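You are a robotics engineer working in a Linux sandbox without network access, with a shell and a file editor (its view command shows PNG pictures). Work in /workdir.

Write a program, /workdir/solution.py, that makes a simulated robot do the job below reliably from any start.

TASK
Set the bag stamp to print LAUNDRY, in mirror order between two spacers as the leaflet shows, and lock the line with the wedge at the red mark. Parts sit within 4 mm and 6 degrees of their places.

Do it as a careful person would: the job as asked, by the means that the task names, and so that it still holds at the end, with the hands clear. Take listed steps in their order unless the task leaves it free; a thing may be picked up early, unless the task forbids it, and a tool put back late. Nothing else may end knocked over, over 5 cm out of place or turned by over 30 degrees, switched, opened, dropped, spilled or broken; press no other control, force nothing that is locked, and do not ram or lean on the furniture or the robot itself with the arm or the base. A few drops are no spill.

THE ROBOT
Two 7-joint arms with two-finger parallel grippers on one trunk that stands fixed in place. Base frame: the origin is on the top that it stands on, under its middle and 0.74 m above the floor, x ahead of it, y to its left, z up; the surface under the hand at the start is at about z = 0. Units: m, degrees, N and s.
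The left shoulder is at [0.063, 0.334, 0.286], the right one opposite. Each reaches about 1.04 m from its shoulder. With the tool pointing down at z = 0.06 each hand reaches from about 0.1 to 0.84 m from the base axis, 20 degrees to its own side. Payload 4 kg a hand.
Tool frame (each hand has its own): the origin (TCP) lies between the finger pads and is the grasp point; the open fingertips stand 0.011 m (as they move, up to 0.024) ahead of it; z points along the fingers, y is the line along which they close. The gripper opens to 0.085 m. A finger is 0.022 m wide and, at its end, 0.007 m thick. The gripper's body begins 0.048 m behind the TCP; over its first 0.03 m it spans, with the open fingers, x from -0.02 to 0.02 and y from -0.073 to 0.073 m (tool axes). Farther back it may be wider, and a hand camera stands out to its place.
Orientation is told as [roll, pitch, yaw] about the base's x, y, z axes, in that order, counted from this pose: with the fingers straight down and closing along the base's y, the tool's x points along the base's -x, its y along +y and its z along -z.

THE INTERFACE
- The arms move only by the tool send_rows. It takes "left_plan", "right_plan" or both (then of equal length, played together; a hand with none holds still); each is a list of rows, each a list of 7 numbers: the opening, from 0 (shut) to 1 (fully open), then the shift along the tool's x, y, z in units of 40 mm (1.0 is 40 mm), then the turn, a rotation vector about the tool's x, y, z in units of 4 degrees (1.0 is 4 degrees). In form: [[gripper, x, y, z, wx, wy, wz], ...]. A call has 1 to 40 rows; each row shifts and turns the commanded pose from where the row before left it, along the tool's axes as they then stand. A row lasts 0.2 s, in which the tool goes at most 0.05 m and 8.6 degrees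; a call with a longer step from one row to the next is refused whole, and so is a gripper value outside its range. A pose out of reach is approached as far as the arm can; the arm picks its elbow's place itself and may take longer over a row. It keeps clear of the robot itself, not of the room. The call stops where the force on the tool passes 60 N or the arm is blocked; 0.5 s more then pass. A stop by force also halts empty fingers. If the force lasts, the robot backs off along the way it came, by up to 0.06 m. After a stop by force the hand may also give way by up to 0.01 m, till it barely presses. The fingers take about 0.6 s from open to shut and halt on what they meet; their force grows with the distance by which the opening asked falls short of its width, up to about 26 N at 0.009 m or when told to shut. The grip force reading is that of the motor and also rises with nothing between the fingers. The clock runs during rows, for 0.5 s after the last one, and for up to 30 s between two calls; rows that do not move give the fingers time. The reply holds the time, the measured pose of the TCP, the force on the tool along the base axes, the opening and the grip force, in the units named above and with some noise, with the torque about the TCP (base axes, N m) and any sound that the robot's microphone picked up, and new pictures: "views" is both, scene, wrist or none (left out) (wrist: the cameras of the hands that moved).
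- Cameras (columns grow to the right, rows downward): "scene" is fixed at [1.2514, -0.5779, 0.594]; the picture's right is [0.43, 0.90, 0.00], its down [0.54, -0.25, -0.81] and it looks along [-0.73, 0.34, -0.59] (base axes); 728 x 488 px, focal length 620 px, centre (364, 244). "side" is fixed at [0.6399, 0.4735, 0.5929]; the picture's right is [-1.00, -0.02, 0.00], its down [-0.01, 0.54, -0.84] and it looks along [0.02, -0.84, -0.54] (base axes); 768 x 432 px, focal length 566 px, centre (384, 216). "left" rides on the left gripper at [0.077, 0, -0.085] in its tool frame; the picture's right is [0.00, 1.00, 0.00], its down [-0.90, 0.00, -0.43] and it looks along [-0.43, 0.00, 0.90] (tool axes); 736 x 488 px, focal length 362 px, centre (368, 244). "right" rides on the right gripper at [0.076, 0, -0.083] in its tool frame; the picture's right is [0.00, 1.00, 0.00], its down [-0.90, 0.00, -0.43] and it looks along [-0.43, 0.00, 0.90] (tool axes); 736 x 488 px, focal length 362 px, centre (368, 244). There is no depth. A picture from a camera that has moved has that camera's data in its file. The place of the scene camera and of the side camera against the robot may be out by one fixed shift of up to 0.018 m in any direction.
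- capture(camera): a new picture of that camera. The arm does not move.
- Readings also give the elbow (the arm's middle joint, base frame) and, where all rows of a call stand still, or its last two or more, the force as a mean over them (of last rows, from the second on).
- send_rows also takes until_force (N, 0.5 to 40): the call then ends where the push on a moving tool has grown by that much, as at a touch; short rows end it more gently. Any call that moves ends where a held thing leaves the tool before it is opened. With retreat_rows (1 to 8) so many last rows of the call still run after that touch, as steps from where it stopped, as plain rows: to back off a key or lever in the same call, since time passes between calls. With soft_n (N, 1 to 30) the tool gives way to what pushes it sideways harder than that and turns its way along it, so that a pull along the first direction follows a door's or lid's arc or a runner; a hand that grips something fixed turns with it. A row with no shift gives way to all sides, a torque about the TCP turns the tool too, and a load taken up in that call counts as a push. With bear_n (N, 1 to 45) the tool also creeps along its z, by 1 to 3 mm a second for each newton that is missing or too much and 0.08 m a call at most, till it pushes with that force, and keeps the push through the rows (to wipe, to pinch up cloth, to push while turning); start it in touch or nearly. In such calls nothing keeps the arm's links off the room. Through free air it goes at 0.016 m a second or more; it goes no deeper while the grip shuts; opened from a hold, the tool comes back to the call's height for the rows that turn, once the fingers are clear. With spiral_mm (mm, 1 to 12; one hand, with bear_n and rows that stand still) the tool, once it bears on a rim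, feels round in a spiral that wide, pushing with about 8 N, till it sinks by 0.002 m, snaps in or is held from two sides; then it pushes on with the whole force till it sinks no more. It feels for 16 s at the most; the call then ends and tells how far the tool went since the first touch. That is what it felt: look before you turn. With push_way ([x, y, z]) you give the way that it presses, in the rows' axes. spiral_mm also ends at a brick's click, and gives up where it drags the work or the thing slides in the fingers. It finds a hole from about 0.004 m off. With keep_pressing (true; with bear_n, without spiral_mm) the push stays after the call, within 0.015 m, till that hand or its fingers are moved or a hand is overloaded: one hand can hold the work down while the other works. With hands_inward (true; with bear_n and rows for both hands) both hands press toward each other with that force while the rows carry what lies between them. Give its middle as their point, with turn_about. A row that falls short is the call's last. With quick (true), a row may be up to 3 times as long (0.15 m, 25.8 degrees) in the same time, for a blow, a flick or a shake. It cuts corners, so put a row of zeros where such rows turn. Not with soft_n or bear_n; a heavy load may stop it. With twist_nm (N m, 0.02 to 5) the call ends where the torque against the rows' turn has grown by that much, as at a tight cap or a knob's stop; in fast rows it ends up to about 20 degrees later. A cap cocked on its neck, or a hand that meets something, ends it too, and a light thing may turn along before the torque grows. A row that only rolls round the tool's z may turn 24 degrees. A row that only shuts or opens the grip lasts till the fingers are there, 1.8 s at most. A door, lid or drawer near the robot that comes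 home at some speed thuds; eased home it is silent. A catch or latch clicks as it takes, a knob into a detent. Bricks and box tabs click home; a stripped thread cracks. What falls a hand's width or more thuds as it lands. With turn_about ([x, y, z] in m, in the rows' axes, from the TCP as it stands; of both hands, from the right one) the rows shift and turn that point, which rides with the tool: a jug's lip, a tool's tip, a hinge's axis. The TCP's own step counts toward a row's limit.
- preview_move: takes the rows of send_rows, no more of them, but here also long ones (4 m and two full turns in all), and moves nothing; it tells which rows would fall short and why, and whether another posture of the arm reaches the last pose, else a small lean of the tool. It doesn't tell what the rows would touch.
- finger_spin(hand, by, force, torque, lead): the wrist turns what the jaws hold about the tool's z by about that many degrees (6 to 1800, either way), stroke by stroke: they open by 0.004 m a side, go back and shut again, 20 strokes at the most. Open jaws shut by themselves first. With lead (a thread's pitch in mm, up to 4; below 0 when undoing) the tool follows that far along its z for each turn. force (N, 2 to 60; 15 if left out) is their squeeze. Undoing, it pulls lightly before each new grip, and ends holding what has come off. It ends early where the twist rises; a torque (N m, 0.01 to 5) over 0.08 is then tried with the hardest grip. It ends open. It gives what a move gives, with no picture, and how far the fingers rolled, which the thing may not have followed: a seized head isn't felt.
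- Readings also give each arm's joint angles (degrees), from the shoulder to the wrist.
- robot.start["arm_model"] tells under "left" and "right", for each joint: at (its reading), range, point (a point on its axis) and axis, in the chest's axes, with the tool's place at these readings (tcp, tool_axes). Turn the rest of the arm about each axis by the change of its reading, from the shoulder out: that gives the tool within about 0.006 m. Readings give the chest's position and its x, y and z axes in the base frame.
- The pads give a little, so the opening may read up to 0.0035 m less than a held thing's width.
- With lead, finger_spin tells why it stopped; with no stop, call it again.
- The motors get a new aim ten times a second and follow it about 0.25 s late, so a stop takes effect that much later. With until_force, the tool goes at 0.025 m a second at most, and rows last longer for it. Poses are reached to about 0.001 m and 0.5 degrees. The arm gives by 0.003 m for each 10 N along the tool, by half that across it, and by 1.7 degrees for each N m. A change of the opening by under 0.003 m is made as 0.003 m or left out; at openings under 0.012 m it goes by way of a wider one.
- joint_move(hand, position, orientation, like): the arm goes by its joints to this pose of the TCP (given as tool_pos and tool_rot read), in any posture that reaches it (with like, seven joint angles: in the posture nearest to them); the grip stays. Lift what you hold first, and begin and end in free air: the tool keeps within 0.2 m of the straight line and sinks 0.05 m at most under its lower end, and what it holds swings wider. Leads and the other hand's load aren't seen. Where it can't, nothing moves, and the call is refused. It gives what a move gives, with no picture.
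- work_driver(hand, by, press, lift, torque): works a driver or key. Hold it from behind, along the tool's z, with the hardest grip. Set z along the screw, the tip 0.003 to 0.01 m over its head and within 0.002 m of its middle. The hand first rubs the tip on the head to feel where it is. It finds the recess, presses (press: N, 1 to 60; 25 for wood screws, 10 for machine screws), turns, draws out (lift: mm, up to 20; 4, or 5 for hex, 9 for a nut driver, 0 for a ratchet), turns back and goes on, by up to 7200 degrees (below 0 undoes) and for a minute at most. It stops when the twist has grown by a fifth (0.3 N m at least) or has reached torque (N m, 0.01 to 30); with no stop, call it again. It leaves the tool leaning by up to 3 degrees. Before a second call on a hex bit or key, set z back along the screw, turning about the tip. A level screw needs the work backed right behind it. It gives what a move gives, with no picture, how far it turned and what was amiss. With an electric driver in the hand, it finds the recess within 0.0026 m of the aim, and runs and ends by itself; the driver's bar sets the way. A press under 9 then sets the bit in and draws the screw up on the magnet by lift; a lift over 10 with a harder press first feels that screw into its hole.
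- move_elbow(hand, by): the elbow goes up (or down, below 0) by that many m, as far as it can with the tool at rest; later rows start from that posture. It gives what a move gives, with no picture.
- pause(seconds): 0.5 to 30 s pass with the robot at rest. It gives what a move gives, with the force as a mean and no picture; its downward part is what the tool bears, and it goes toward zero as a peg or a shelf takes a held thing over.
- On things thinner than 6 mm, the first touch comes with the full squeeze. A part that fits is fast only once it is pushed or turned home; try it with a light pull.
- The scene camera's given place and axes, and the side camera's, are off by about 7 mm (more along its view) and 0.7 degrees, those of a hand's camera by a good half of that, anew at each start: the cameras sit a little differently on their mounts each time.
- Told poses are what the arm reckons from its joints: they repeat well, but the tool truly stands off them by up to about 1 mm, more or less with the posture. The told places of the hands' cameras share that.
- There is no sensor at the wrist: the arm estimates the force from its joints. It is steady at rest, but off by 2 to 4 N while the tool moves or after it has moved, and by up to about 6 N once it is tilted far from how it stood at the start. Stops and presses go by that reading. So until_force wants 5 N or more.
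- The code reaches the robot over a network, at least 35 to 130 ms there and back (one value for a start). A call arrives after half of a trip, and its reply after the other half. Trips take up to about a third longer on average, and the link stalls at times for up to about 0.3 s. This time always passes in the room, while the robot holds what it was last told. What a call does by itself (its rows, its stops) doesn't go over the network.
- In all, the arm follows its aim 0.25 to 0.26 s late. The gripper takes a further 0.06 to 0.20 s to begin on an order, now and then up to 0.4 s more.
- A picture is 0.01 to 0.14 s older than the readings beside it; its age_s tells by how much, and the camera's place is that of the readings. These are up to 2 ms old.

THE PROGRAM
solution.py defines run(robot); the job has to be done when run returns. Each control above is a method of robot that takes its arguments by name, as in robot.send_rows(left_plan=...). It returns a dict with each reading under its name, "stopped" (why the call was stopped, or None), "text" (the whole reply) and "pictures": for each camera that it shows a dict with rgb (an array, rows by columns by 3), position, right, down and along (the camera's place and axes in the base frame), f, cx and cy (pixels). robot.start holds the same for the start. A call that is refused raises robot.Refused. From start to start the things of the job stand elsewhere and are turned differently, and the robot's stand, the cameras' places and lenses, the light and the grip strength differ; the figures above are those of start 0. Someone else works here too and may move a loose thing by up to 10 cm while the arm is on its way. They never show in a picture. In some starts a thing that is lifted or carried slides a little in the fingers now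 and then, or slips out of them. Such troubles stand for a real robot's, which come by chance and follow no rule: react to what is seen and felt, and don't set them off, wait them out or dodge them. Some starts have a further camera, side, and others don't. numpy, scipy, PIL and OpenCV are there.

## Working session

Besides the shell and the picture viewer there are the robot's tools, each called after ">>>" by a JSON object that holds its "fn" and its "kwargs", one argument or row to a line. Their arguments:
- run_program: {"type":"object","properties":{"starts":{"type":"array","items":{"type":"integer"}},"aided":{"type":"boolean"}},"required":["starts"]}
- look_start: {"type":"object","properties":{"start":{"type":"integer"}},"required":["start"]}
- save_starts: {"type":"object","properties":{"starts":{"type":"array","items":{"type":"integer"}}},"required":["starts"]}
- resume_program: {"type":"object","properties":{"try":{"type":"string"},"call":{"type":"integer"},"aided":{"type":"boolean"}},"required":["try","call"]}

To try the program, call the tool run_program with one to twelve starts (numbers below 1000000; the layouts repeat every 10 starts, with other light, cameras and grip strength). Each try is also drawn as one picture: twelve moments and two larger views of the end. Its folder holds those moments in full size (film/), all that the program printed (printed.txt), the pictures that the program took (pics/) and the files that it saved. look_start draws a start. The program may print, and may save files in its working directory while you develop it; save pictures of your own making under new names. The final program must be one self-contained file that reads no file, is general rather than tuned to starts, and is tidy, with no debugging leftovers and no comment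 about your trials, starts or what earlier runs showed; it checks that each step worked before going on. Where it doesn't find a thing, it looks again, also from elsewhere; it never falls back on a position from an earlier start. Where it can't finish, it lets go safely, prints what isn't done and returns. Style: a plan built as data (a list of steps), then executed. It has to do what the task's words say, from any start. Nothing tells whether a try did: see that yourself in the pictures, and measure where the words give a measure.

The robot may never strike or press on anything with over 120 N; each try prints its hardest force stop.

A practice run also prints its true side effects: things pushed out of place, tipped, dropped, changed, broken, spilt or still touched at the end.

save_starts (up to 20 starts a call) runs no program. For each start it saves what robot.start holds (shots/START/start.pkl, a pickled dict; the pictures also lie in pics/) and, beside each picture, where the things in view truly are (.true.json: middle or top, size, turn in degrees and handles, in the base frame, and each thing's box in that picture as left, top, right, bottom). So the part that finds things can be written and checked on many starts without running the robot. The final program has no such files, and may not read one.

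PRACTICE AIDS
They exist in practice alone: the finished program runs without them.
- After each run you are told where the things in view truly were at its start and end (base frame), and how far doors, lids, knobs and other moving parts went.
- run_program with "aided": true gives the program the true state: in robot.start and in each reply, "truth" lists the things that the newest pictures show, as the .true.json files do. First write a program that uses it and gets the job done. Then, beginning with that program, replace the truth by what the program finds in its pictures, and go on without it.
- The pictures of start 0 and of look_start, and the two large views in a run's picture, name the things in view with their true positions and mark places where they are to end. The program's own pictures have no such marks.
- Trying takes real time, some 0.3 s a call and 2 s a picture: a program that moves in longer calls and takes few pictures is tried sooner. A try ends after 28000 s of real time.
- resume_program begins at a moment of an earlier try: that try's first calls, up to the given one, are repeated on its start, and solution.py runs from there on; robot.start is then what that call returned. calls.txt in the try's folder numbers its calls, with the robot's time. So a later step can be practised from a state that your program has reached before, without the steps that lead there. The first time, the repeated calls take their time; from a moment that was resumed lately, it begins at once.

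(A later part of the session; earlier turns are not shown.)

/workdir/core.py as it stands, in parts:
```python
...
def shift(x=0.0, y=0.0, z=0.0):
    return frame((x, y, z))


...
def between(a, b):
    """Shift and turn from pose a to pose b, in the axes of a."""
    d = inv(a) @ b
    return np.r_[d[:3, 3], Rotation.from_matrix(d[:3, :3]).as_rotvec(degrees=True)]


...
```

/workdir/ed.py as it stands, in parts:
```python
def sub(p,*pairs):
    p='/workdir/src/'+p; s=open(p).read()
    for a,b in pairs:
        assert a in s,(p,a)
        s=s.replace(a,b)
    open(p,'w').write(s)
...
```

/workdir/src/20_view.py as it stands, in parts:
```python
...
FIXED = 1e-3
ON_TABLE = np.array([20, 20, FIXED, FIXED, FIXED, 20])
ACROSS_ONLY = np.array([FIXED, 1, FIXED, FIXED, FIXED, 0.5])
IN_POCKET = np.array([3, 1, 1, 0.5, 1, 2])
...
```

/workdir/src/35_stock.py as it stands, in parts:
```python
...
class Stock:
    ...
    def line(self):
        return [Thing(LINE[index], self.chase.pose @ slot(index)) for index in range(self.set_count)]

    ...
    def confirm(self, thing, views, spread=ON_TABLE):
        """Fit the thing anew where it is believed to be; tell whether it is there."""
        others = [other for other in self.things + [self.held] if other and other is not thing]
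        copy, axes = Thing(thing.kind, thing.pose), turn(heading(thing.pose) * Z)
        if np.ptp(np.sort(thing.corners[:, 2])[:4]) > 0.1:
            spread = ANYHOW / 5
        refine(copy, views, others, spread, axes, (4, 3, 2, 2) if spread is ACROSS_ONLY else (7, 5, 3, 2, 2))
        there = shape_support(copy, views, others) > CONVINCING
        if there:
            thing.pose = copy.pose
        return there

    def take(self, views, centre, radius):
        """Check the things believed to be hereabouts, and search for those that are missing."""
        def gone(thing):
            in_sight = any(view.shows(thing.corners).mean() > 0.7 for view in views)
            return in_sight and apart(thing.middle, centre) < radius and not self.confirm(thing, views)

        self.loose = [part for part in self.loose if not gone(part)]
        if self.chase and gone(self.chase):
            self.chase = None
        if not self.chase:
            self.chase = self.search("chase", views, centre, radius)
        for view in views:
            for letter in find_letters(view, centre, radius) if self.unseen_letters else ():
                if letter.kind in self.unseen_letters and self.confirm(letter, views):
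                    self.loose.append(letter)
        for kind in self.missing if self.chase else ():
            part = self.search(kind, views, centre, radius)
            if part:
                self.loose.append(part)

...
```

```bash
cd /workdir && cat src/40_arm.py src/50_plan.py
```

```text
# ---------------------------------------------------------------- the arm

def tool_pose(position, yaw):
    """Fingers down, the hand camera looking toward yaw."""
    return shift(*position) @ turn(yaw * Z) @ POINTING_DOWN


def lean_and_yaw(tool):
    """The tool's turn as a yaw with the fingers down, followed by a lean about a level axis."""
    lean = tilt(tool @ POINTING_DOWN) * unit(np.cross(-Z, tool[:3, 2]))
    return lean, heading(turn(-lean) @ tool)


class Arm:
    """One hand, moved along straight lines; it keeps track of the pose last commanded."""

    def __init__(self, robot, side):
        self.robot, self.side = robot, side
        self.read(robot.start)
        self.camera = Camera(inv(self.pose) @ told_camera(robot.start["pictures"][side]))
        self.aim, self.asked = self.pose, FULL_OPENING
        points = robot.start["arm_model"][side]["point"]
        joints = 1000 * (np.array(points) + robot.start["chest position"])
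        self.shoulder = np.array([*joints[0, :2], joints[1, 2]])
        self.upper_arm, self.forearm, self.hand = np.linalg.norm(
            np.diff([self.shoulder, joints[3], joints[5], self.position], axis=0), axis=1)

    def read(self, reply):
        rotation = Rotation.from_euler("xyz", reply[f"{self.side}_tool_rot"], degrees=True)
        position = 1000 * np.array(reply[f"{self.side}_tool_pos"])
        self.pose = frame(position, rotation.as_matrix()) @ POINTING_DOWN
        self.opening = 1000 * reply[f"{self.side}_grip_width"]
        self.elbow_height = 1000 * reply[f"{self.side}_elbow"][2]

    @property
    def position(self):
        return self.pose[:3, 3]

    def holds(self, width):
        return abs(self.opening - width) < 3.5

    def bearing(self, place):
        x, y = np.asarray(place)[:2] - self.shoulder[:2]
        return np.degrees(np.arctan2(y, x))

    def elbow_and_wrist(self, tool):
        """Where they are for this tool pose, with the elbow at its highest."""
        wrist = apply(tool, -self.hand * Z)
        length, outward = np.linalg.norm(wrist - self.shoulder), unit(wrist - self.shoulder)
        along = (self.upper_arm ** 2 + length ** 2 - self.forearm ** 2) / (2 * length)
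        above = np.sqrt(max(self.upper_arm ** 2 - along ** 2, 0))
        return self.shoulder + along * outward + above * unit(Z - outward[2] * outward), wrist

    def underside(self, tool):
        """Points under the arm's links, with room for the elbow to sag."""
        elbow, wrist = self.elbow_and_wrist(tool)
        return np.linspace([(self.shoulder + elbow) / 2, wrist], elbow, 5).reshape(-1, 3) - 110 * Z

    def posture(self, tool):
        """With the elbow up: the length to spare, and the wrist's swivel, bend and roll."""
        elbow, wrist = self.elbow_and_wrist(tool)
        forearm, level = unit(wrist - elbow), unit(np.cross(Z, wrist - self.shoulder))
        axes = np.array([np.cross(level, forearm), level, forearm]) @ tool[:3, :3]
        spare = self.upper_arm + self.forearm - np.linalg.norm(wrist - self.shoulder)
        swivel, roll = np.degrees(np.arctan2([axes[1, 2], axes[2, 1]], [axes[0, 2], axes[2, 0]]))
        return spare, swivel, tilt(axes), roll

    def strain(self, tool):
        """Zero where the arm is at ease, growing toward its limits, infinite beyond them."""
        spare, swivel, bend, roll = self.posture(tool)
        margins = np.array([(spare - 25) / 30, (470 - spare) / 20, (110 - abs(swivel)) / 30,
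                            (bend - 6) / 14, (108 - bend) / 12, (158 - abs(roll)) / 25])
        return np.inf if margins.min() < 0 else float(10 * np.sum(np.maximum(1 - margins, 0) ** 2))

    def way(self, start, goal):
        """Poses from start to goal, turning whichever way keeps the wrist within its range."""
        (lean, yaw), (last_lean, last_yaw) = lean_and_yaw(start), lean_and_yaw(goal)

        def poses(swing):
            angle = max(abs(swing), 2 * np.linalg.norm(last_lean - lean))
            count = int(max(angle / 20, apart(start[:3, 3], goal[:3, 3]) / 120, 1))
            return [shift(*(1 - t) * start[:3, 3] + t * goal[:3, 3])
                    @ turn((1 - t) * lean + t * last_lean) @ tool_pose((0, 0, 0), yaw + t * swing)
                    for t in np.linspace(0, 1, count + 1)]

        def winding(way):
            return np.abs(np.unwrap([self.posture(tool)[3] for tool in way], period=360)).max()

        swing = wrap(last_yaw - yaw)
        short, long = poses(swing), poses(swing - np.copysign(360, swing))
        return (short if winding(short) < max(170, winding(long)) else long)[1:]

    def row(self, step=np.zeros(6)):
        return [self.asked / FULL_OPENING, *(step[:3] / 40).tolist(), *(step[3:] / 4).tolist()]

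    def send(self, rows, **options):
        """Play the rows; tell whether they were stopped."""
        for first in range(0, len(rows), 40):
            plan = {f"{self.side}_plan": rows[first:first + 40]}
            reply = self.robot.send_rows(**plan, **options)
            self.read(reply)
            if reply["stopped"]:
                return True
        return False

    def has_reached(self, goal):
        return bool((np.abs(between(goal, self.pose)) < [4, 4, 4, 2, 2, 2]).all())

    def reckon(self, goal, stopped=False):
        """The tool scatters about the commanded pose, so one reading counts only in part."""
        trust = 0.4 if self.has_reached(goal) and not stopped else 1.0
        self.aim = goal @ twist(trust * between(goal, self.pose))

    def follow(self, poses, pace=40.0, **options):
        """Go through the poses at pace mm a row; tell whether the arm was stopped."""
        rows = []
        for here, goal in zip([self.aim, *poses], poses):
            step = between(here, goal)
            distance, angle = np.linalg.norm(step[:3]), np.linalg.norm(step[3:])
            count = int(np.ceil(max(distance / pace, angle / 8.0, 1)))
            way = [here @ twist(step * k / count) for k in range(count + 1)]
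            rows += [self.row(between(a, b)) for a, b in zip(way, way[1:])]
        stopped = self.send(rows, **options)
        self.reckon(poses[-1], stopped)
        return stopped

    def travel(self, goal, pace=40.0):
        """Through free air, in stretches short enough to keep the elbow up."""
        way = self.way(self.aim, goal)
        for stretch in np.array_split(way, (len(way) + 4) // 5):
            if self.follow(list(stretch), pace):
                raise Trouble("the hand was stopped on its way, or lost what it held")
            self.raise_elbow()
        if not self.has_reached(goal):
            raise Trouble("the hand did not get to where it was sent")

    def raise_elbow(self):
        """The elbow sinks as the hand turns to and fro, and would come down on the leaflet."""
        highest = self.elbow_and_wrist(self.pose)[0][2]
        sag = highest - self.elbow_height
        if sag > max(10, 0.12 * (highest - self.shoulder[2])):
            self.read(self.robot.move_elbow(hand=self.side, by=0.9 * sag / 1000))

    def feel(self, *poses, pace=3.0, force=6.0):
        """Go gently through the poses, stopping at a touch; tell by how much it fell short."""
        self.follow(poses, pace, until_force=force)
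        return np.linalg.norm(poses[-1][:3, 3] - self.position)

    def rise(self, height, pace=15.0):
        self.follow([shift(z=height) @ self.aim], pace)

    def grip(self, opening):
        self.asked = float(np.clip(opening, 0, FULL_OPENING))
        self.send([self.row()])

    def look(self):
        self.send([self.row()])
        picture = self.robot.capture(camera=self.side)["pictures"][self.side]
        view = View(picture, self.camera, self.opening)
        self.pose = view.tool
        self.reckon(self.aim)
        return view


# ---------------------------------------------------------------- choosing grips and places

HOVER = 43.0                       # how far above a grip the hand looks and carries
PLAY = 7.0                         # how much wider than the part the fingers open
DETOUR = 45.0                      # the cost of setting a part down and gripping it anew


@dataclass
class Move:
    """A grip (the tool in the part's frame) and where to set the part; no goal means its slot."""
    cost: float
    pose: np.ndarray = None
    grip: np.ndarray = None
    width: float = LENGTH
    goal: np.ndarray = None


def cheapest(moves):
    return min(moves, key=lambda move: move.cost, default=Move(np.inf))


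def pad_overlap(part, grip, width):
    """The area of the part's side under a pad, and how far that lies from the side's middle."""
    across = np.abs(grip[:3, 1]).argmax()
    spots = np.insert(level_grid((0, 0), 0.45, 0.09).reshape(-1, 2), across, 0, axis=1) * part.size
    x, _, z = apply(inv(grip), spots + part.size[2] / 2 * Z).T
    under = (np.abs(x) < FINGER_WIDTH / 2) & (z < tip_length(width))
    off_middle = np.linalg.norm(spots[under].mean(0)) if under.any() else np.inf
    return under.mean() * part.size.prod() / width, off_middle


class Planner:
    def __init__(self, arm, stock):
        self.arm, self.stock = arm, stock
        self.failed, self.taken = [], []       # grips that did not work, places found occupied

    def cost(self, tool, width, part=None):
        """How awkward it is to have the opened hand there, and to come down to there."""
        strain = self.arm.strain(tool) + self.arm.strain(shift(z=HOVER) @ tool)
        if not np.isfinite(strain):
            return np.inf
        points = apply(tool, hand_points(width + PLAY))
        low = points[points[:, 2] < 60]
        near = [thing for thing in self.stock.things
                if thing is not part and thing.distance(tool[:3, 3]) < 170]
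        gap = min([low[:, 2].min(initial=9)] + [thing.distance(low).min(initial=9) for thing in near])
        if gap < 0.5:
            return np.inf
        repeats = sum(np.abs(between(tool, failed)).max() < 5 for failed in self.failed)
        risk = self.stock.site.risk(np.vstack([points, self.arm.underside(tool)]))
        return strain + 5 * max(3 - gap, 0) ** 2 + risk + DETOUR * repeats

    def next_move(self, part, to_seat):
        """Straight to its slot where that can be done, else to a free place on the table."""
        direct = self.seating(part) if to_seat else Move(np.inf)
        return direct if direct.cost < DETOUR else cheapest([direct, self.shifting(part)])

    def seating(self, part):
        """Fingers on the part's ends, above the rim and clear of the part before it in the line."""
        if quarter_turns_from_upright(part.kind, part.pose) > 0.1:
            return Move(np.inf)
        upright = part.pose if tilt(part.pose) < 90 else part.pose @ shift(z=part.size[2]) @ UPSIDE_DOWN
        aside = max(0, (FINGER_WIDTH - WIDTH[part.kind]) / 2 + 1.5)
        over = shift(aside, 0, RIM - FLOOR + 2 + tip_length(LENGTH))
        target = self.stock.chase.pose @ slot(self.stock.set_count)
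        moves = []
        for yaw in (0, 180):
            grip = over @ turn(yaw * Z) @ POINTING_DOWN
            hand = apply(target @ grip, hand_points(LENGTH + PLAY))
            arrival = (self.arm.strain(target @ grip) + self.arm.strain(shift(z=HOVER) @ target @ grip)
                       + self.stock.site.risk(hand))
            for half_turn in (0, 180) if part.kind in SAME_TURNED_ROUND else (0,):
                pose = upright @ turn(half_turn * Z)
                swing = abs(self.arm.posture(pose @ grip)[3] - self.arm.posture(target @ grip)[3])
                moves.append(Move(self.cost(pose @ grip, LENGTH, part) + arrival + swing / 100, pose, grip))
        return cheapest(moves)

    def shifting(self, part):
        """The best way to bring the part to a free place, as near upright as one grip allows."""
        options = []
        for axes, width in self.approaches(part):
            for attitude in ATTITUDES:
                then = attitude @ axes
                if abs(then[2, 1]) < 0.05 and tilt(then @ POINTING_DOWN) < 56:
                    laid = laid_down(part.kind, attitude).pose
                    move = cheapest(self.grips(part, axes, width, laid))
                    move.cost += DETOUR * (1 + 4 * quarter_turns_from_upright(part.kind, attitude))
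                    options.append(move)
        best, spots = Move(np.inf), self.free_spots(part)
        for move in sorted(options, key=lambda option: option.cost):
            if move.cost < best.cost:
                best = cheapest([best, self.staging(part, move, spots)])
        return best

    def approaches(self, part):
        """Turns of the tool, in the part's frame, with the fingers closing along a level axis."""
        for axis, width in zip(np.eye(3), part.size):
            if abs(part.pose[2, :3] @ axis) < 0.5 and not (axis[2] and part.kind != "spacer"):
                down = unit(-part.pose[2, :3] + (part.pose[2, :3] @ axis) * axis)
                for across, lean in itertools.product((axis, -axis), range(-50, 51, 10)):
                    axes = np.c_[np.cross(across, down), across, down]
                    yield frame(rotation=axes) @ turn(lean * Y), float(width)

    def grips(self, part, axes, width, laid):
        """Grips with the tool turned so, that also keep the hand off the table when the part is laid."""
        middle = shift(z=part.size[2] / 2) @ axes
        if not np.isfinite(self.arm.strain(part.pose @ middle @ shift(z=-tip_length(width)))):
            return
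        for aside in (0, 3, -3, 6, -6):
            for depth in range(8, -13, -2):
                grip = middle @ shift(aside, 0, depth - tip_length(width))
                area, off_middle = pad_overlap(part, grip, width)
                if area < 45:
                    break
                if apply(laid @ grip, hand_points(width))[:, 2].min() > 2.5:
                    cost = self.cost(part.pose @ grip, width, part)
                    if np.isfinite(cost):
                        leaning = sum(tilt(pose @ grip @ POINTING_DOWN) ** 2 for pose in (part.pose, laid))
                        yield Move(cost + 1500 / area + off_middle + leaning / 300, part.pose, grip, width, laid)
                        break

    def free_spots(self, part):
        """A few roomy places, well apart, where the arm works at ease."""
        site = self.stock.site
        room = site.room([thing for thing in self.stock.things if thing is not part])
        for place in self.taken:
            room = np.minimum(room, apart(site.grid, place) - 40)
        reach = apart(site.grid, self.arm.shoulder)
        detour = apart(site.grid, part.middle) + apart(site.grid, self.stock.chase.middle)
        merit = np.minimum(room, 70) - detour / 25 - np.abs(reach - 540) / 20
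        merit = np.where((room > 30) & (reach > 380) & (reach < 660), 200 + merit, 0)
        return [site.grid[cell] for cell in peaks(merit, 25 / site.CELL, 1, 6)]

    def staging(self, part, move, spots):
        """Complete a move that tells how the part is to lie: where, and turned which way."""
        start, moves = shift(z=HOVER) @ move.pose @ move.grip, []
        for rank, spot in enumerate(spots):
            for yaw in (45, 135, 225, 315):
                goal = standing(*spot, self.arm.bearing(spot) + yaw) @ move.goal
                cost = move.cost + 2 * rank + self.cost(goal @ move.grip, move.width, part)
                if np.isfinite(cost):
                    way = self.arm.way(start, shift(z=HOVER) @ goal @ move.grip)
                    cost += min(max(map(self.arm.strain, way)), 100) + len(way) / 2
                    moves.append(Move(cost, move.pose, move.grip, move.width, goal))
        return cheapest(moves)

    def resting_place(self, part, grip, width):
        """Where to lay the held part, on the side that is nearest to being its bottom."""
        attitude = min(ATTITUDES, key=lambda turned: tilt(part.pose @ inv(turned)))
        move = Move(0, part.pose, grip, width, laid_down(part.kind, attitude).pose)
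        return self.staging(part, move, self.free_spots(part)).goal

    def vantage(self, place, yaw, aside, heights):
        """The lowest safe tool pose from which the camera sees the place, looking toward yaw."""
        outward = turn(self.arm.bearing(place) * Z)
        for height, lean in itertools.product(heights, (0, 15, 30, 45)):
            tool = (shift(*place[:2]) @ outward @ turn(-lean * Y) @ inv(outward)
                    @ turn(yaw * Z) @ tool_pose((-aside, 0, height), 0))
            hand = apply(tool, hand_points(FULL_OPENING))
            if np.isfinite(self.arm.strain(tool)) and hand[:, 2].min() > 55:
                if self.stock.site.risk(hand) < 1:
                    return tool
        return None
```

```bash
cd /workdir && cat src/60_job.py; cat hooks.py; cat mk.sh lg.sh; cat dv.py ed.py
```

```text
# ---------------------------------------------------------------- the job

SURVEY_HEIGHT = 290.0
SURVEYS = [                        # distance and bearing from the shoulder, yaw against that bearing
    [(550, -10, 90), (550, 8, 90), (550, 26, 90), (550, 26, 270), (550, 8, 270), (550, -10, 270)],
    [(620, -25, 50), (620, 0, 50), (620, 35, 130), (430, 35, 180), (430, 0, 230), (620, -15, 310),
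     (620, 10, 310)],
]
SURVEYED = 430.0                   # radius of the area that a survey covers
NEARBY = 140.0                     # and of that seen in a look round one place
ATTEMPTS = 10
GAP = 3.5                          # left to the line while a part goes down into the pocket
ACROSS = (0, 0, 0.6, -0.6, 0, 1.2, -1.2)       # where to try it, from the pocket's middle
WEDGE_PUSH = 25.0


class Job:
    def __init__(self, robot):
        self.arm, self.idle_arm = Arm(robot, "right"), Arm(robot, "left")
        self.stock = Stock()
        self.planner = Planner(self.arm, self.stock)
        self.middle = self.arm.shoulder + 550 * X + 50 * Y
        self.hold, self.width, self.busy_at = None, None, None

    def insist(self, step, *arguments):
        """Do the step; after a trouble, see how things stand and go on from there."""
        for attempt in range(ATTEMPTS):
            try:
                if attempt:
                    self.recover()
                return step(self, *arguments)
            except Trouble as trouble:
                print(f"Looking again: {trouble}.")
        raise GiveUp(f"{ATTEMPTS} attempts did not work")

    def recover(self):
        """Empty the hand, and take stock where the trouble was and in the chase."""
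        trouble_at = self.busy_at
        self.put_away()
        if trouble_at is not None:
            self.look_round(self.busy_at)
            if apart(trouble_at, self.busy_at) > 50:
                self.look_round(trouble_at)
            self.require("chase")
            self.check_line(self.stock.set_count)

    # -------- looking

    def make_room(self):
        """Both hands go up, and the idle one aside, out of the pictures and out of the way."""
        idle = self.idle_arm
        for arm in (idle, self.arm):
            arm.travel(tool_pose((*arm.position[:2], SURVEY_HEIGHT + 40), heading(arm.pose)))
        aside = idle.shoulder[:2] + [340, -30]
        idle.travel(tool_pose((*aside, idle.position[2]), heading(idle.pose)))

    def survey(self, stations):
        arm, views = self.arm, []
        self.open_wide()
        for distance, bearing, yaw in stations:
            place = apply(shift(*arm.shoulder) @ turn(bearing * Z), distance * X)
            arm.travel(tool_pose((*place[:2], SURVEY_HEIGHT), bearing + yaw))
            views.append(arm.look())
        return views

    def find_the_kit(self):
        """Survey the table, and find from the same pictures how the camera sits on the hand."""
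        stock, camera, views = self.stock, self.arm.camera, []
        for stations in SURVEYS:
            views += self.survey(stations)
            camera.learn_table_colour(views)
            stock.chase, stock.loose = None, merge_letters(camera, views)
            calibrate(camera, views, stock.loose, (3, 2, 2))
            stock.site = Site(views, stock.things, self.middle, SURVEYED)
            stock.take(views, self.middle, SURVEYED)
            if not stock.missing:
                break
        self.require("chase")
        stock.site = Site(views, stock.things, self.middle, SURVEYED)
        views += self.look_round(stock.chase.middle)
        calibrate(camera, views, stock.things, (3, 3, 2, 2))

    def open_wide(self):
        if not self.stock.held:
            self.arm.asked = FULL_OPENING

    def look_round(self, place):
        """Look at the place from four sides and take stock there."""
        arm, views = self.arm, []
        self.open_wide()
        yaws = (50, 135, 225, 310) if arm.posture(arm.aim)[3] < 0 else (310, 225, 135, 50)
        for yaw in arm.bearing(place) + np.array(yaws):
            tool = self.planner.vantage(place, yaw, 45, (130, 170, 220, SURVEY_HEIGHT))
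            if tool is not None:
                arm.travel(tool)
                views.append(arm.look())
        if views:
            self.stock.take(views, place, NEARBY)
        return views

    def require(self, kind):
        """Survey again, and from other places, while one of this kind is missing."""
        for stations in SURVEYS:
            if kind in self.stock.missing:
                self.stock.take(self.survey(stations), self.middle, SURVEYED)
        if kind in self.stock.missing:
            raise GiveUp(f"the {kind} is nowhere to be seen")

    def overlook_chase(self, half_turn):
        """A picture of the whole chase, if possible looking along it."""
        arm, chase = self.arm, self.stock.chase
        self.open_wide()
        near = heading(arm.aim) + half_turn
        yaws = sorted(heading(chase.pose) + np.arange(0, 360, 90), key=lambda a: abs(wrap(a - near)))
        tools = [self.planner.vantage(chase.middle, yaw, 20, (130, 150)) for yaw in yaws]
        tools.append(tool_pose((*chase.middle[:2], 150), arm.bearing(chase.middle) + 180))
        arm.travel(next(tool for tool in tools if tool is not None))
        return arm.look()

    def check_line(self, count, from_both_ends=False):
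        """Keep as set only those of the first count parts that are seen in their places."""
        stock, views = self.stock, []
        stock.set_count, self.busy_at = count, stock.chase.middle
        for half_turn in (0, 180):
            views.append(self.overlook_chase(half_turn))
            if not stock.confirm(stock.chase, views):
                raise Trouble("the chase is not where it was")
            seated = stock.count_seated(views, count)
            if seated == count and not from_both_ends:
                break
        stock.set_count = seated
        if seated < count:
            raise Trouble(f"the {LINE[seated]} does not sit in its place")

    def check_hold(self, view):
        """See how the part sits in the fingers; it may have slid."""
        part, others = self.stock.held, self.stock.things
        self.check_grip()
        part.pose = view.tool @ self.hold
        fit = refine(Thing(part.kind, part.pose), [view], others, FIRMLY_HELD, view.tool)
        support = edge_support(fit, [view], others)
        if support < FIRM:
            slid = slid_fit(part, view, others)
            fit = slid if edge_support(slid, [view], others) > support + 0.1 else fit
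        if edge_support(fit, [view], others) < CONVINCING:
            raise Trouble(f"the {part.kind} does not sit in the fingers as it should")
        part.pose, self.hold = fit.pose, inv(view.tool) @ fit.pose

    def check_grip(self):
        if not self.arm.holds(self.width):
            raise Trouble(f"the {self.stock.held.kind} is not in the fingers")

    # -------- moving parts

    def set_parts(self, count):
        """Go on till the first count parts of the line sit in the chase."""
        for _ in range(3 * len(LINE)):
            if self.stock.set_count >= count:
                return
            self.advance()
        raise GiveUp(f"the {LINE[self.stock.set_count]} could not be brought to its place")

    def advance(self):
        """Move one part: the next of the line, or one that is in its way."""
        stock = self.stock
        kind = LINE[stock.set_count]
        self.require("chase")
        self.require(kind)
        strays = [part for part in stock.loose if stock.on_chase(part)]
        options = []
        for part in strays or [part for part in stock.loose if part.kind == kind]:
            to_seat = part.kind == kind and len(strays) < 2
            options.append((self.planner.next_move(part, to_seat), part))
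        move, part = min(options, key=lambda option: option[0].cost)
        self.busy_at = part.middle
        if not np.isfinite(move.cost):
            raise Trouble(f"there is no way to grip the {part.kind}")
        self.pick(part, move)
        if move.goal is None:
            self.seat()
        else:
            self.set_down(move.goal)

    def pick(self, part, move):
        arm, stock = self.arm, self.stock
        part.pose, arm.asked = move.pose, move.width + PLAY
        arm.travel(shift(z=HOVER) @ part.pose @ move.grip)
        if not stock.confirm(part, [arm.look()]):
            raise Trouble(f"the {part.kind} is not where it was")
        tool = part.pose @ move.grip
        arm.travel(shift(z=HOVER - 10) @ tool)
        if arm.feel(tool, pace=4) > 2.5:
            self.planner.failed.append(tool)
            raise Trouble(f"the fingers met something beside the {part.kind}")
        arm.grip(move.width - 10)
        if not arm.holds(move.width):
            self.planner.failed.append(tool)
            raise Trouble(f"the fingers missed the {part.kind}")
        stock.loose.remove(part)
        stock.held, self.width = part, move.width
        x, _, z = apply(inv(arm.pose), tool[:3, 3])
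        self.hold = shift(x, 0, z) @ inv(move.grip)

    def carry(self, pose):
        """Lift the held part and bring it over this pose."""
        arm, foot = self.arm, Thing(self.stock.held.kind, pose).corners[:, 2].min()
        try:
            arm.travel(shift(z=HOVER) @ arm.aim, pace=12)
            self.check_grip()
            arm.travel(shift(z=HOVER - foot) @ pose @ inv(self.hold), pace=20)
        finally:
            self.busy_at = arm.position

    def look_at_free_place(self, goal):
        """Bring the held part over its place on the table, and see that nothing lies there."""
        self.carry(goal)
        view, place = self.arm.look(), Thing(self.stock.held.kind, goal).middle
        self.stock.held.pose = view.tool @ self.hold
        if not self.stock.shows_bare_table(view, place):
            self.planner.taken.append(place)
            raise Trouble(f"something lies where the {self.stock.held.kind} was to be set down")
        return view

    def release(self):
        self.arm.grip(self.width + PLAY)
        self.stock.held = None
        self.arm.rise(HOVER)

    def set_down(self, goal):
        arm, stock, part = self.arm, self.stock, self.stock.held
        self.check_hold(self.look_at_free_place(goal))
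        tool = goal @ inv(self.hold)
        if arm.feel(shift(z=4) @ tool, pace=4) < 3:
            arm.feel(shift(z=-3) @ tool, pace=1)
        self.release()
        part.pose = goal
        stock.loose.append(part)
        if not stock.confirm(part, [arm.look()]):
            raise Trouble(f"the {part.kind} does not lie as it was set down")

    def seat(self):
        """Lower the held part into the pocket with a gap, and slide it up against the line."""
        arm, stock = self.arm, self.stock
        index, kind, rim = stock.set_count, stock.held.kind, RIM - FLOOR
        gap = 0.0 if kind == "wedge" else GAP

        def tool(along, across, above):
            return stock.chase.pose @ slot(index) @ shift(along, across, above) @ inv(self.hold)

        def take_aim():
            view = arm.look()
            self.check_hold(view)
            if not stock.confirm(stock.chase, [view], ACROSS_ONLY):
                raise Trouble("the chase is not where it was")
            if tilt(tool(0, 0, 0) @ POINTING_DOWN) > 8:
                raise Trouble(f"the {kind} has turned in the fingers")

        self.carry(stock.chase.pose @ slot(index) @ shift(gap))
        take_aim()
        for across in ACROSS:
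            if arm.feel(tool(gap, across, rim + 3), pace=4) > 4:
                raise Trouble(f"the {kind} met something above the chase")
            take_aim()
            if arm.feel(tool(gap, across, rim + 1.5), tool(gap, across, 1), pace=2) < 4.5:
                break
        else:
            raise Trouble(f"the {kind} does not go into the pocket")
        if gap:
            arm.feel(tool(-0.6, 0, 1), pace=1)
        arm.feel(shift(z=-3) @ arm.aim, pace=1)
        self.release()
        self.check_line(index + 1)

    def put_away(self):
        """Let go safely: set what is in the fingers on the table, then lift the hand."""
        arm, stock = self.arm, self.stock
        if stock.held and arm.holds(self.width):
            stock.held.pose = arm.pose @ self.hold
            goal = self.planner.resting_place(stock.held, inv(self.hold), self.width)
            if goal is not None:
                self.look_at_free_place(goal)
            arm.feel(shift(z=-HOVER - 10) @ arm.aim, pace=2)
            self.busy_at = arm.position
            self.release()
        else:
            stock.held = None
            arm.grip(max(arm.asked, arm.opening + PLAY / 2))
            arm.rise(max(0, 85 - arm.position[2]))

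    # -------- finishing

    def lock(self):
        """Press the wedge home with the shut fingertips, and see that all sits as it should."""
        arm = self.arm
        self.set_parts(len(LINE))
        top = self.stock.line[-1].pose @ shift(z=HEIGHT["wedge"] + tip_length(0))
        tool = min((top @ turn(yaw * Z) @ POINTING_DOWN for yaw in (0, 180)),
                   key=lambda pose: arm.strain(pose) + len(arm.way(arm.aim, pose)))
        arm.asked = 0.0
        arm.travel(shift(z=25) @ tool)
        arm.feel(shift(z=-2) @ tool, pace=2)
        arm.feel(shift(z=-15) @ tool, pace=1, force=WEDGE_PUSH)
        arm.rise(HOVER)
        self.check_line(len(LINE), from_both_ends=True)

    def withdraw(self):
        self.put_away()
        self.open_wide()
        self.arm.rise(max(0, 180 - self.arm.position[2]), pace=40)


PLAN = [
    ("make room", Job.make_room, ()),
    ("find the kit", Job.find_the_kit, ()),
    *[(f"set the {kind}", Job.set_parts, (count,)) for count, kind in enumerate(LINE, 1)],
    ("lock the line", Job.lock, ()),
]


def run(robot):
    job = Job(robot)
    for number, (_, step, arguments) in enumerate(PLAN):
        try:
            job.insist(step, *arguments)
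        except (GiveUp, robot.Refused) as reason:
            print(f"Stopped: {reason}. Not done: {', '.join(name for name, *_ in PLAN[number:])}.")
            break
    else:
        print(f"The stamp is set to print {WORD} and locked.")
    for _ in range(ATTEMPTS):
        with suppress(Trouble, robot.Refused):
            return job.withdraw()


# ======== dev hooks
import pickle as _pickle, traceback as _tb, copy as _copy, time as _time, re as _re
_LOG = open('dbg.txt', 'w'); _N = [0]; _SNAP = []; _REC = []
def _f(p, n=1): return np.round(p, n).tolist()
def _d(*a): print('[%d]' % _N[0], *a, file=_LOG, flush=True)
class _Rec:
    def __init__(s, robot):
        s._r = robot; s.start = robot.start; s.Refused = robot.Refused; s.log = []; s.last = robot.start; s.truth = None; s.hard = ''
    def __getattr__(s, name):
        f = getattr(s._r, name)
        def call(**kw):
            r = f(**kw); _N[0] += 1
            q = {k: v for k, v in r.items() if k != 'pictures'}
            q['pictures'] = {c: {k: v for k, v in p.items() if k != 'rgb'} | {'png': cv2.imencode('.png', p['rgb'])[1]} for c, p in r.get('pictures', {}).items()}
            s.log.append((name, kw, q))
            if name == 'move_elbow': _d('elbow', _f(kw['by'], 3), s.last['right_elbow'][2], '->', r['right_elbow'][2], 'j3', s.last['right_joint angles'][2], '->', r['right_joint angles'][2], 'tool', _f(1000 * (np.array(r['right_tool_pos']) - s.last['right_tool_pos'])), 'dt', _f(r['t'] - s.last['t']))
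            if 't' in r: s.last = r
            if name == 'capture': s.truth = r.get('truth')
            if r.get('stopped'): _d('stop' if 'as was asked' in r['stopped'] else 'STOPPED', r["stopped"][:70])
            for line in r['text'].split('\n'):
                if line and not line.startswith(('t:', 'left_', 'right_', 'right joints allow', 'left joints allow', 'chest', 'taken', 'stopped', 'truth')) and line != s.hard:
                    _d('TEXT', line[:200])
                    if line.startswith('hardest'): s.hard = line
            return r
        return call
def _true(kind, near):
    best = None
    for t in _REC[0].truth or []:
        n = t['name'].split(); k = n[1].upper() if n[0] == 'letter' else {'spacer': 'spacer', 'locking': 'wedge', 'stamp': 'chase'}.get(n[0])
        if k == kind and (best is None or np.linalg.norm(1000 * np.array(t['centre']) - near) < np.linalg.norm(1000 * np.array(best['centre']) - near)): best = t
    return best
def _vs(t, axes=np.eye(4)):
    mid = apply(t.pose, (t.size[2] + RELIEF * (t.kind in STROKES)) / 2 * Z); b = _true(t.kind, mid)
    return '' if b is None else 'TRUE-est %s tilt %s/%.0f' % (_f((1000 * np.array(b['centre']) - mid) @ axes[:3, :3]), b['tilt'], tilt(t.pose))
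def _wrap(cls, name, after):
    f = getattr(cls, name)
    def g(self, *a, **k):
        before = after(self, a, k, None, None)
        r = f(self, *a, **k); after(self, a, k, r, before if before is not None else 0); return r
    setattr(cls, name, g)
def _confirm(s, a, k, r, b):
    if b is None: return a[0].pose
    o = [t for t in s.things + [s.held] if t and t is not a[0]]
    if len(a[1]) < 2 or not r: _d('confirm' if r else 'CONFIRM', a[0].kind, r, _f(between(b, a[0].pose)), round(shape_support(a[0], a[1], o), 2), _vs(a[0]) if a[0].kind != 'chase' else '')
def _hold(s, a, k, r, b):
    if b is None:
        t = Thing(s.stock.held.kind, a[0].tool @ s.hold); tr = _vs(t, a[0].tool)
        fit = refine(t, a, s.stock.things, FIRMLY_HELD, a[0].tool); sup = edge_support(fit, a, s.stock.things)
        if sup < FIRM: _d('UNFIRM', round(sup, 2), tr)
        return s.hold, sup, tr
    _d('hold' if b[1] >= FIRM else 'HOLD', s.stock.held.kind, _f(between(b[0], s.hold)), round(b[1], 2), round(edge_support(s.stock.held, a, s.stock.things), 2), b[2], '->', _vs(s.stock.held, a[0].tool))
def _feel(s, a, k, r, b):
    if b is not None: _d('feel' if r < 4.5 else 'FEEL', _f(between(a[-1], s.pose)), _f(s.robot.last['right_contact_force']))
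def _pick(s, a, k, r, b):
    if b is None:
        _d('PICK', a[0].kind, _f(a[0].middle, 0), 'tilt %.0f cost %.0f lean %.0f w %.0f' % (tilt(a[0].pose), a[1].cost, tilt(a[1].pose @ a[1].grip @ POINTING_DOWN), a[1].width), None if a[1].goal is None else (_f(a[1].goal[:3, 3], 0), round(tilt(a[1].goal))), _f(s.arm.posture(a[1].pose @ a[1].grip), 0))
    else: _d('joints', _f(s.arm.robot.last['right_joint angles'], 0), 'w', round(s.arm.opening, 1))
def _count(s, a, k, r, b):
    if b is None: return
    line = [Thing(LINE[i], s.chase.pose @ slot(i)) for i in range(a[1])]; out = []
    for i, m in enumerate(line):
        if i < a[1] - 1 and len(a[0]) < 2 and i != r: continue
        o = [s.chase, *line[:i], *line[i + 1:]]; p = refine(Thing(m.kind, m.pose), a[0], o, IN_POCKET, m.pose)
        out.append('%s %s %.2f %.2f' % (m.kind, _f(between(m.pose, p.pose)[[0, 1, 2, 5]]), edge_support(p, a[0], o), face_support(p, a[0], o)))
    _d('seated' if r == a[1] else 'SEATED', r, 'of', a[1], '; '.join(out))
def _take(s, a, k, r, b):
    if b is None:
        _SNAP.append((_N[0], len(a[0]), a[1], a[2], [(t.kind, t.pose) for t in s.loose], s.chase and s.chase.pose, s.set_count, a[0][0].camera.error, a[0][0].camera.table_warmth)); return {id(t) for t in s.loose}, _time.process_time()
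    _d('TAKE', len(a[0]), 'missing', s.missing, 'new', [(t.kind, _f(t.middle, 0), round(tilt(t.pose)), round(evidence(t, a[0], s.things), 2), _vs(t)) for t in s.loose if id(t) not in b[0]], 'cpu %.0f' % (_time.process_time() - b[1]))
_wrap(Stock, 'confirm', _confirm); _wrap(Job, 'check_hold', _hold); _wrap(Arm, 'feel', _feel); _wrap(Job, 'pick', _pick)
_wrap(Stock, 'count_seated', _count); _wrap(Stock, 'take', _take)
_print = print
def print(*a, **k):
    if 'file' in k: return _print(*a, **k)
    _print('[%d]' % _N[0], *a); _d('PRINT', *a)
_run = run
def run(robot):
    rec = _Rec(robot); _REC.append(rec)
    try:
        _run(rec)
    except Exception:
        print(_tb.format_exc())
    finally:
        _pickle.dump((robot.start, rec.log), open('rec.pkl', 'wb')); _pickle.dump(_SNAP, open('snap.pkl', 'wb'))
#!/bin/sh
cd /workdir; cat src/*.py "$@" > solution.py; python -c "import ast;ast.parse(open('solution.py').read())" && wc -l solution.py
#!/bin/sh
# capital-letter events of runs
for d in /workdir/runs/$1*; do echo "== $d"; grep -E '^\[[0-9]+\] [A-Z]' $d/dbg.txt | grep -v -E "PICK.*cost [0-9]{1,2} lean 0 w 30 None" | cut -c1-${2:-230}; done
"""offline helpers"""
import pickle,cv2,numpy as np,importlib,sys,glob
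def build():
    src=''.join(open(f).read() for f in sorted(glob.glob('/workdir/src/*.py')))
    open('/workdir/core.py','w').write(src)
build()
from core import *
import core
def draw(view,things,scale=1,grip=False,color=(0,255,0)):
    im=cv2.resize(view.rgb,None,fx=scale,fy=scale,interpolation=cv2.INTER_CUBIC)
    if grip:
        g=np.stack(np.meshgrid(np.arange(0,736,3),np.arange(0,488,3)),-1).reshape(-1,2)
        P=apply(view.pose,np.c_[(g-view.centre)/view.focal,np.ones(len(g))]*300)
        for u in g[~view.shows(P)]: im[int(u[1]*scale),int(u[0]*scale)]=(255,0,255)
    for t in things:
        i,px,n=view.edges(t,things)
        if not len(i): continue
        o=view.find_edges(px,n,t.shape.cues[i],2)
        for p,e,nn in zip(px,o,n):
            c=color if abs(e)<1.2 else (255,0,0)
            q=tuple(np.round(((p+.5)*scale-.5)*16).astype(int))
            cv2.circle(im,q,16 if scale>1 else 8,c,-1,cv2.LINE_AA,4)
    return im
def save(ims,f,cols=2):
    h=max(i.shape[0] for i in ims);w=max(i.shape[1] for i in ims)
    M=np.zeros((h*((len(ims)+cols-1)//cols),w*cols,3),np.uint8)
    for k,i in enumerate(ims): M[k//cols*h:k//cols*h+i.shape[0],k%cols*w:k%cols*w+i.shape[1]]=i
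    cv2.imwrite(f,M[...,::-1])
def load(run,mount=None):
    """views by call number"""
    start,log=pickle.load(open(glob.glob(f'/workdir/runs/{run}*/rec.pkl')[0],'rb'))
    last=start;out={}
    tool=frame(1000*np.array(last['right_tool_pos']),Rotation.from_euler('xyz',last['right_tool_rot'],degrees=True).as_matrix())@POINTING_DOWN
    mount=mount or Camera(inv(tool)@told_camera(start['pictures']['right']))
    for n,(name,kw,r) in enumerate(log,1):
        if 't' in r: last=r
        if 'right' in r['pictures']:
            p=dict(r['pictures']['right']);p['rgb']=cv2.imdecode(p['png'],1)
            tool=frame(1000*np.array(last['right_tool_pos']),Rotation.from_euler('xyz',last['right_tool_rot'],degrees=True).as_matrix())@POINTING_DOWN
            out[n]=View(p,mount,1000*last['right_grip_width']);out[n].truth=r.get('truth');out[n].n=n
    return out,start,log
def truths(truth):
    out = []
    for t in truth:
        n = t['name'].split()
        k = n[1].upper() if n[0] == 'letter' else {'spacer': 'spacer', 'locking': 'wedge', 'stamp': 'chase'}.get(n[0])
        if k and k in SHAPES: out.append(Thing(k, standing(t['centre'][0] * 1000, t['centre'][1] * 1000, t['yaw'])))
    return out
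def alltruth(V):
    d={}
    for v in V.values():
        for t in v.truth or []: d[(t['name'],tuple(t['centre']))]=t
    return list(d.values())
SURV=(0,2,3,4,5,6,7,8,11,15)
def fmt(p,n=1): return np.round(p,n).tolist()
def loadrun(run):
    V,st,log=load(run); snap=pickle.load(open(glob.glob(f'/workdir/runs/{run}*/snap.pkl')[0],'rb'))
    cam=next(iter(V.values())).camera; cam.error,cam.table_warmth=snap[-1][-2:]
    return V,st,log,snap
def crop(view,things,pt,size=500,scale=2):
    c=view.project(np.asarray(pt,float))*scale
    return cv2.getRectSubPix(draw(view,things,scale),(size,size),(float(c[0]),float(c[1])))
def sub(p,*pairs):
    p='/workdir/src/'+p; s=open(p).read()
    for a,b in pairs:
        assert a in s,(p,a)
        s=s.replace(a,b)
    open(p,'w').write(s)
def cut(p,a,b,new):
    p='/workdir/src/'+p; s=open(p).read()
    i=s.index(a); j=s.index(b,i) if b else len(s)
    open(p,'w').write(s[:i]+new+s[j:])
```

```bash
cd /workdir && cp -r src src_v3 && python - <<'E'
from ed import *
sub('20_view.py',("ACROSS_ONLY = np.array([FIXED, 1, FIXED, FIXED, FIXED, 0.5])","WELL_KNOWN = np.array([1, 1, FIXED, FIXED, FIXED, 0.5])"))
sub('35_stock.py',("(4, 3, 2, 2) if spread is ACROSS_ONLY else (7, 5, 3, 2, 2))","(4, 3, 2, 2) if spread is WELL_KNOWN else (7, 5, 3, 2, 2))"),
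("    def take(self, views, centre, radius):",'''    def sight_along_chase(self, view):
        """Confirm the chase from close by; such a look tells its place well only across the line."""
        before = self.chase.pose
        there = self.confirm(self.chase, [view], WELL_KNOWN)
        along = between(before, self.chase.pose)[0]
        self.chase.pose = self.chase.pose @ shift(-along)
        return there and abs(along) < 3

    def take(self, views, centre, radius):'''))
sub('60_job.py',("if not stock.confirm(stock.chase, [view], ACROSS_ONLY):","if not stock.sight_along_chase(view):"))
E
grep -n "confirm chase\|CONFIRM chase" runs/009*/dbg.txt | awk '{print $NF}' | sort | head -20; ls runs | tail -5
```

```text
0.52
0.59
0.63
0.68
0.77
0.77
0.81
0.81
0.81
0.82
0.83
0.84
0.85
0.85
0.86
0.86
0.86
0.86
0.87
0.87
008_start101
008_start105
008_start108
009_start105
009_start109
```

```bash
cd /workdir && ./mk.sh hooks.py
```

```text
1719 solution.py
```

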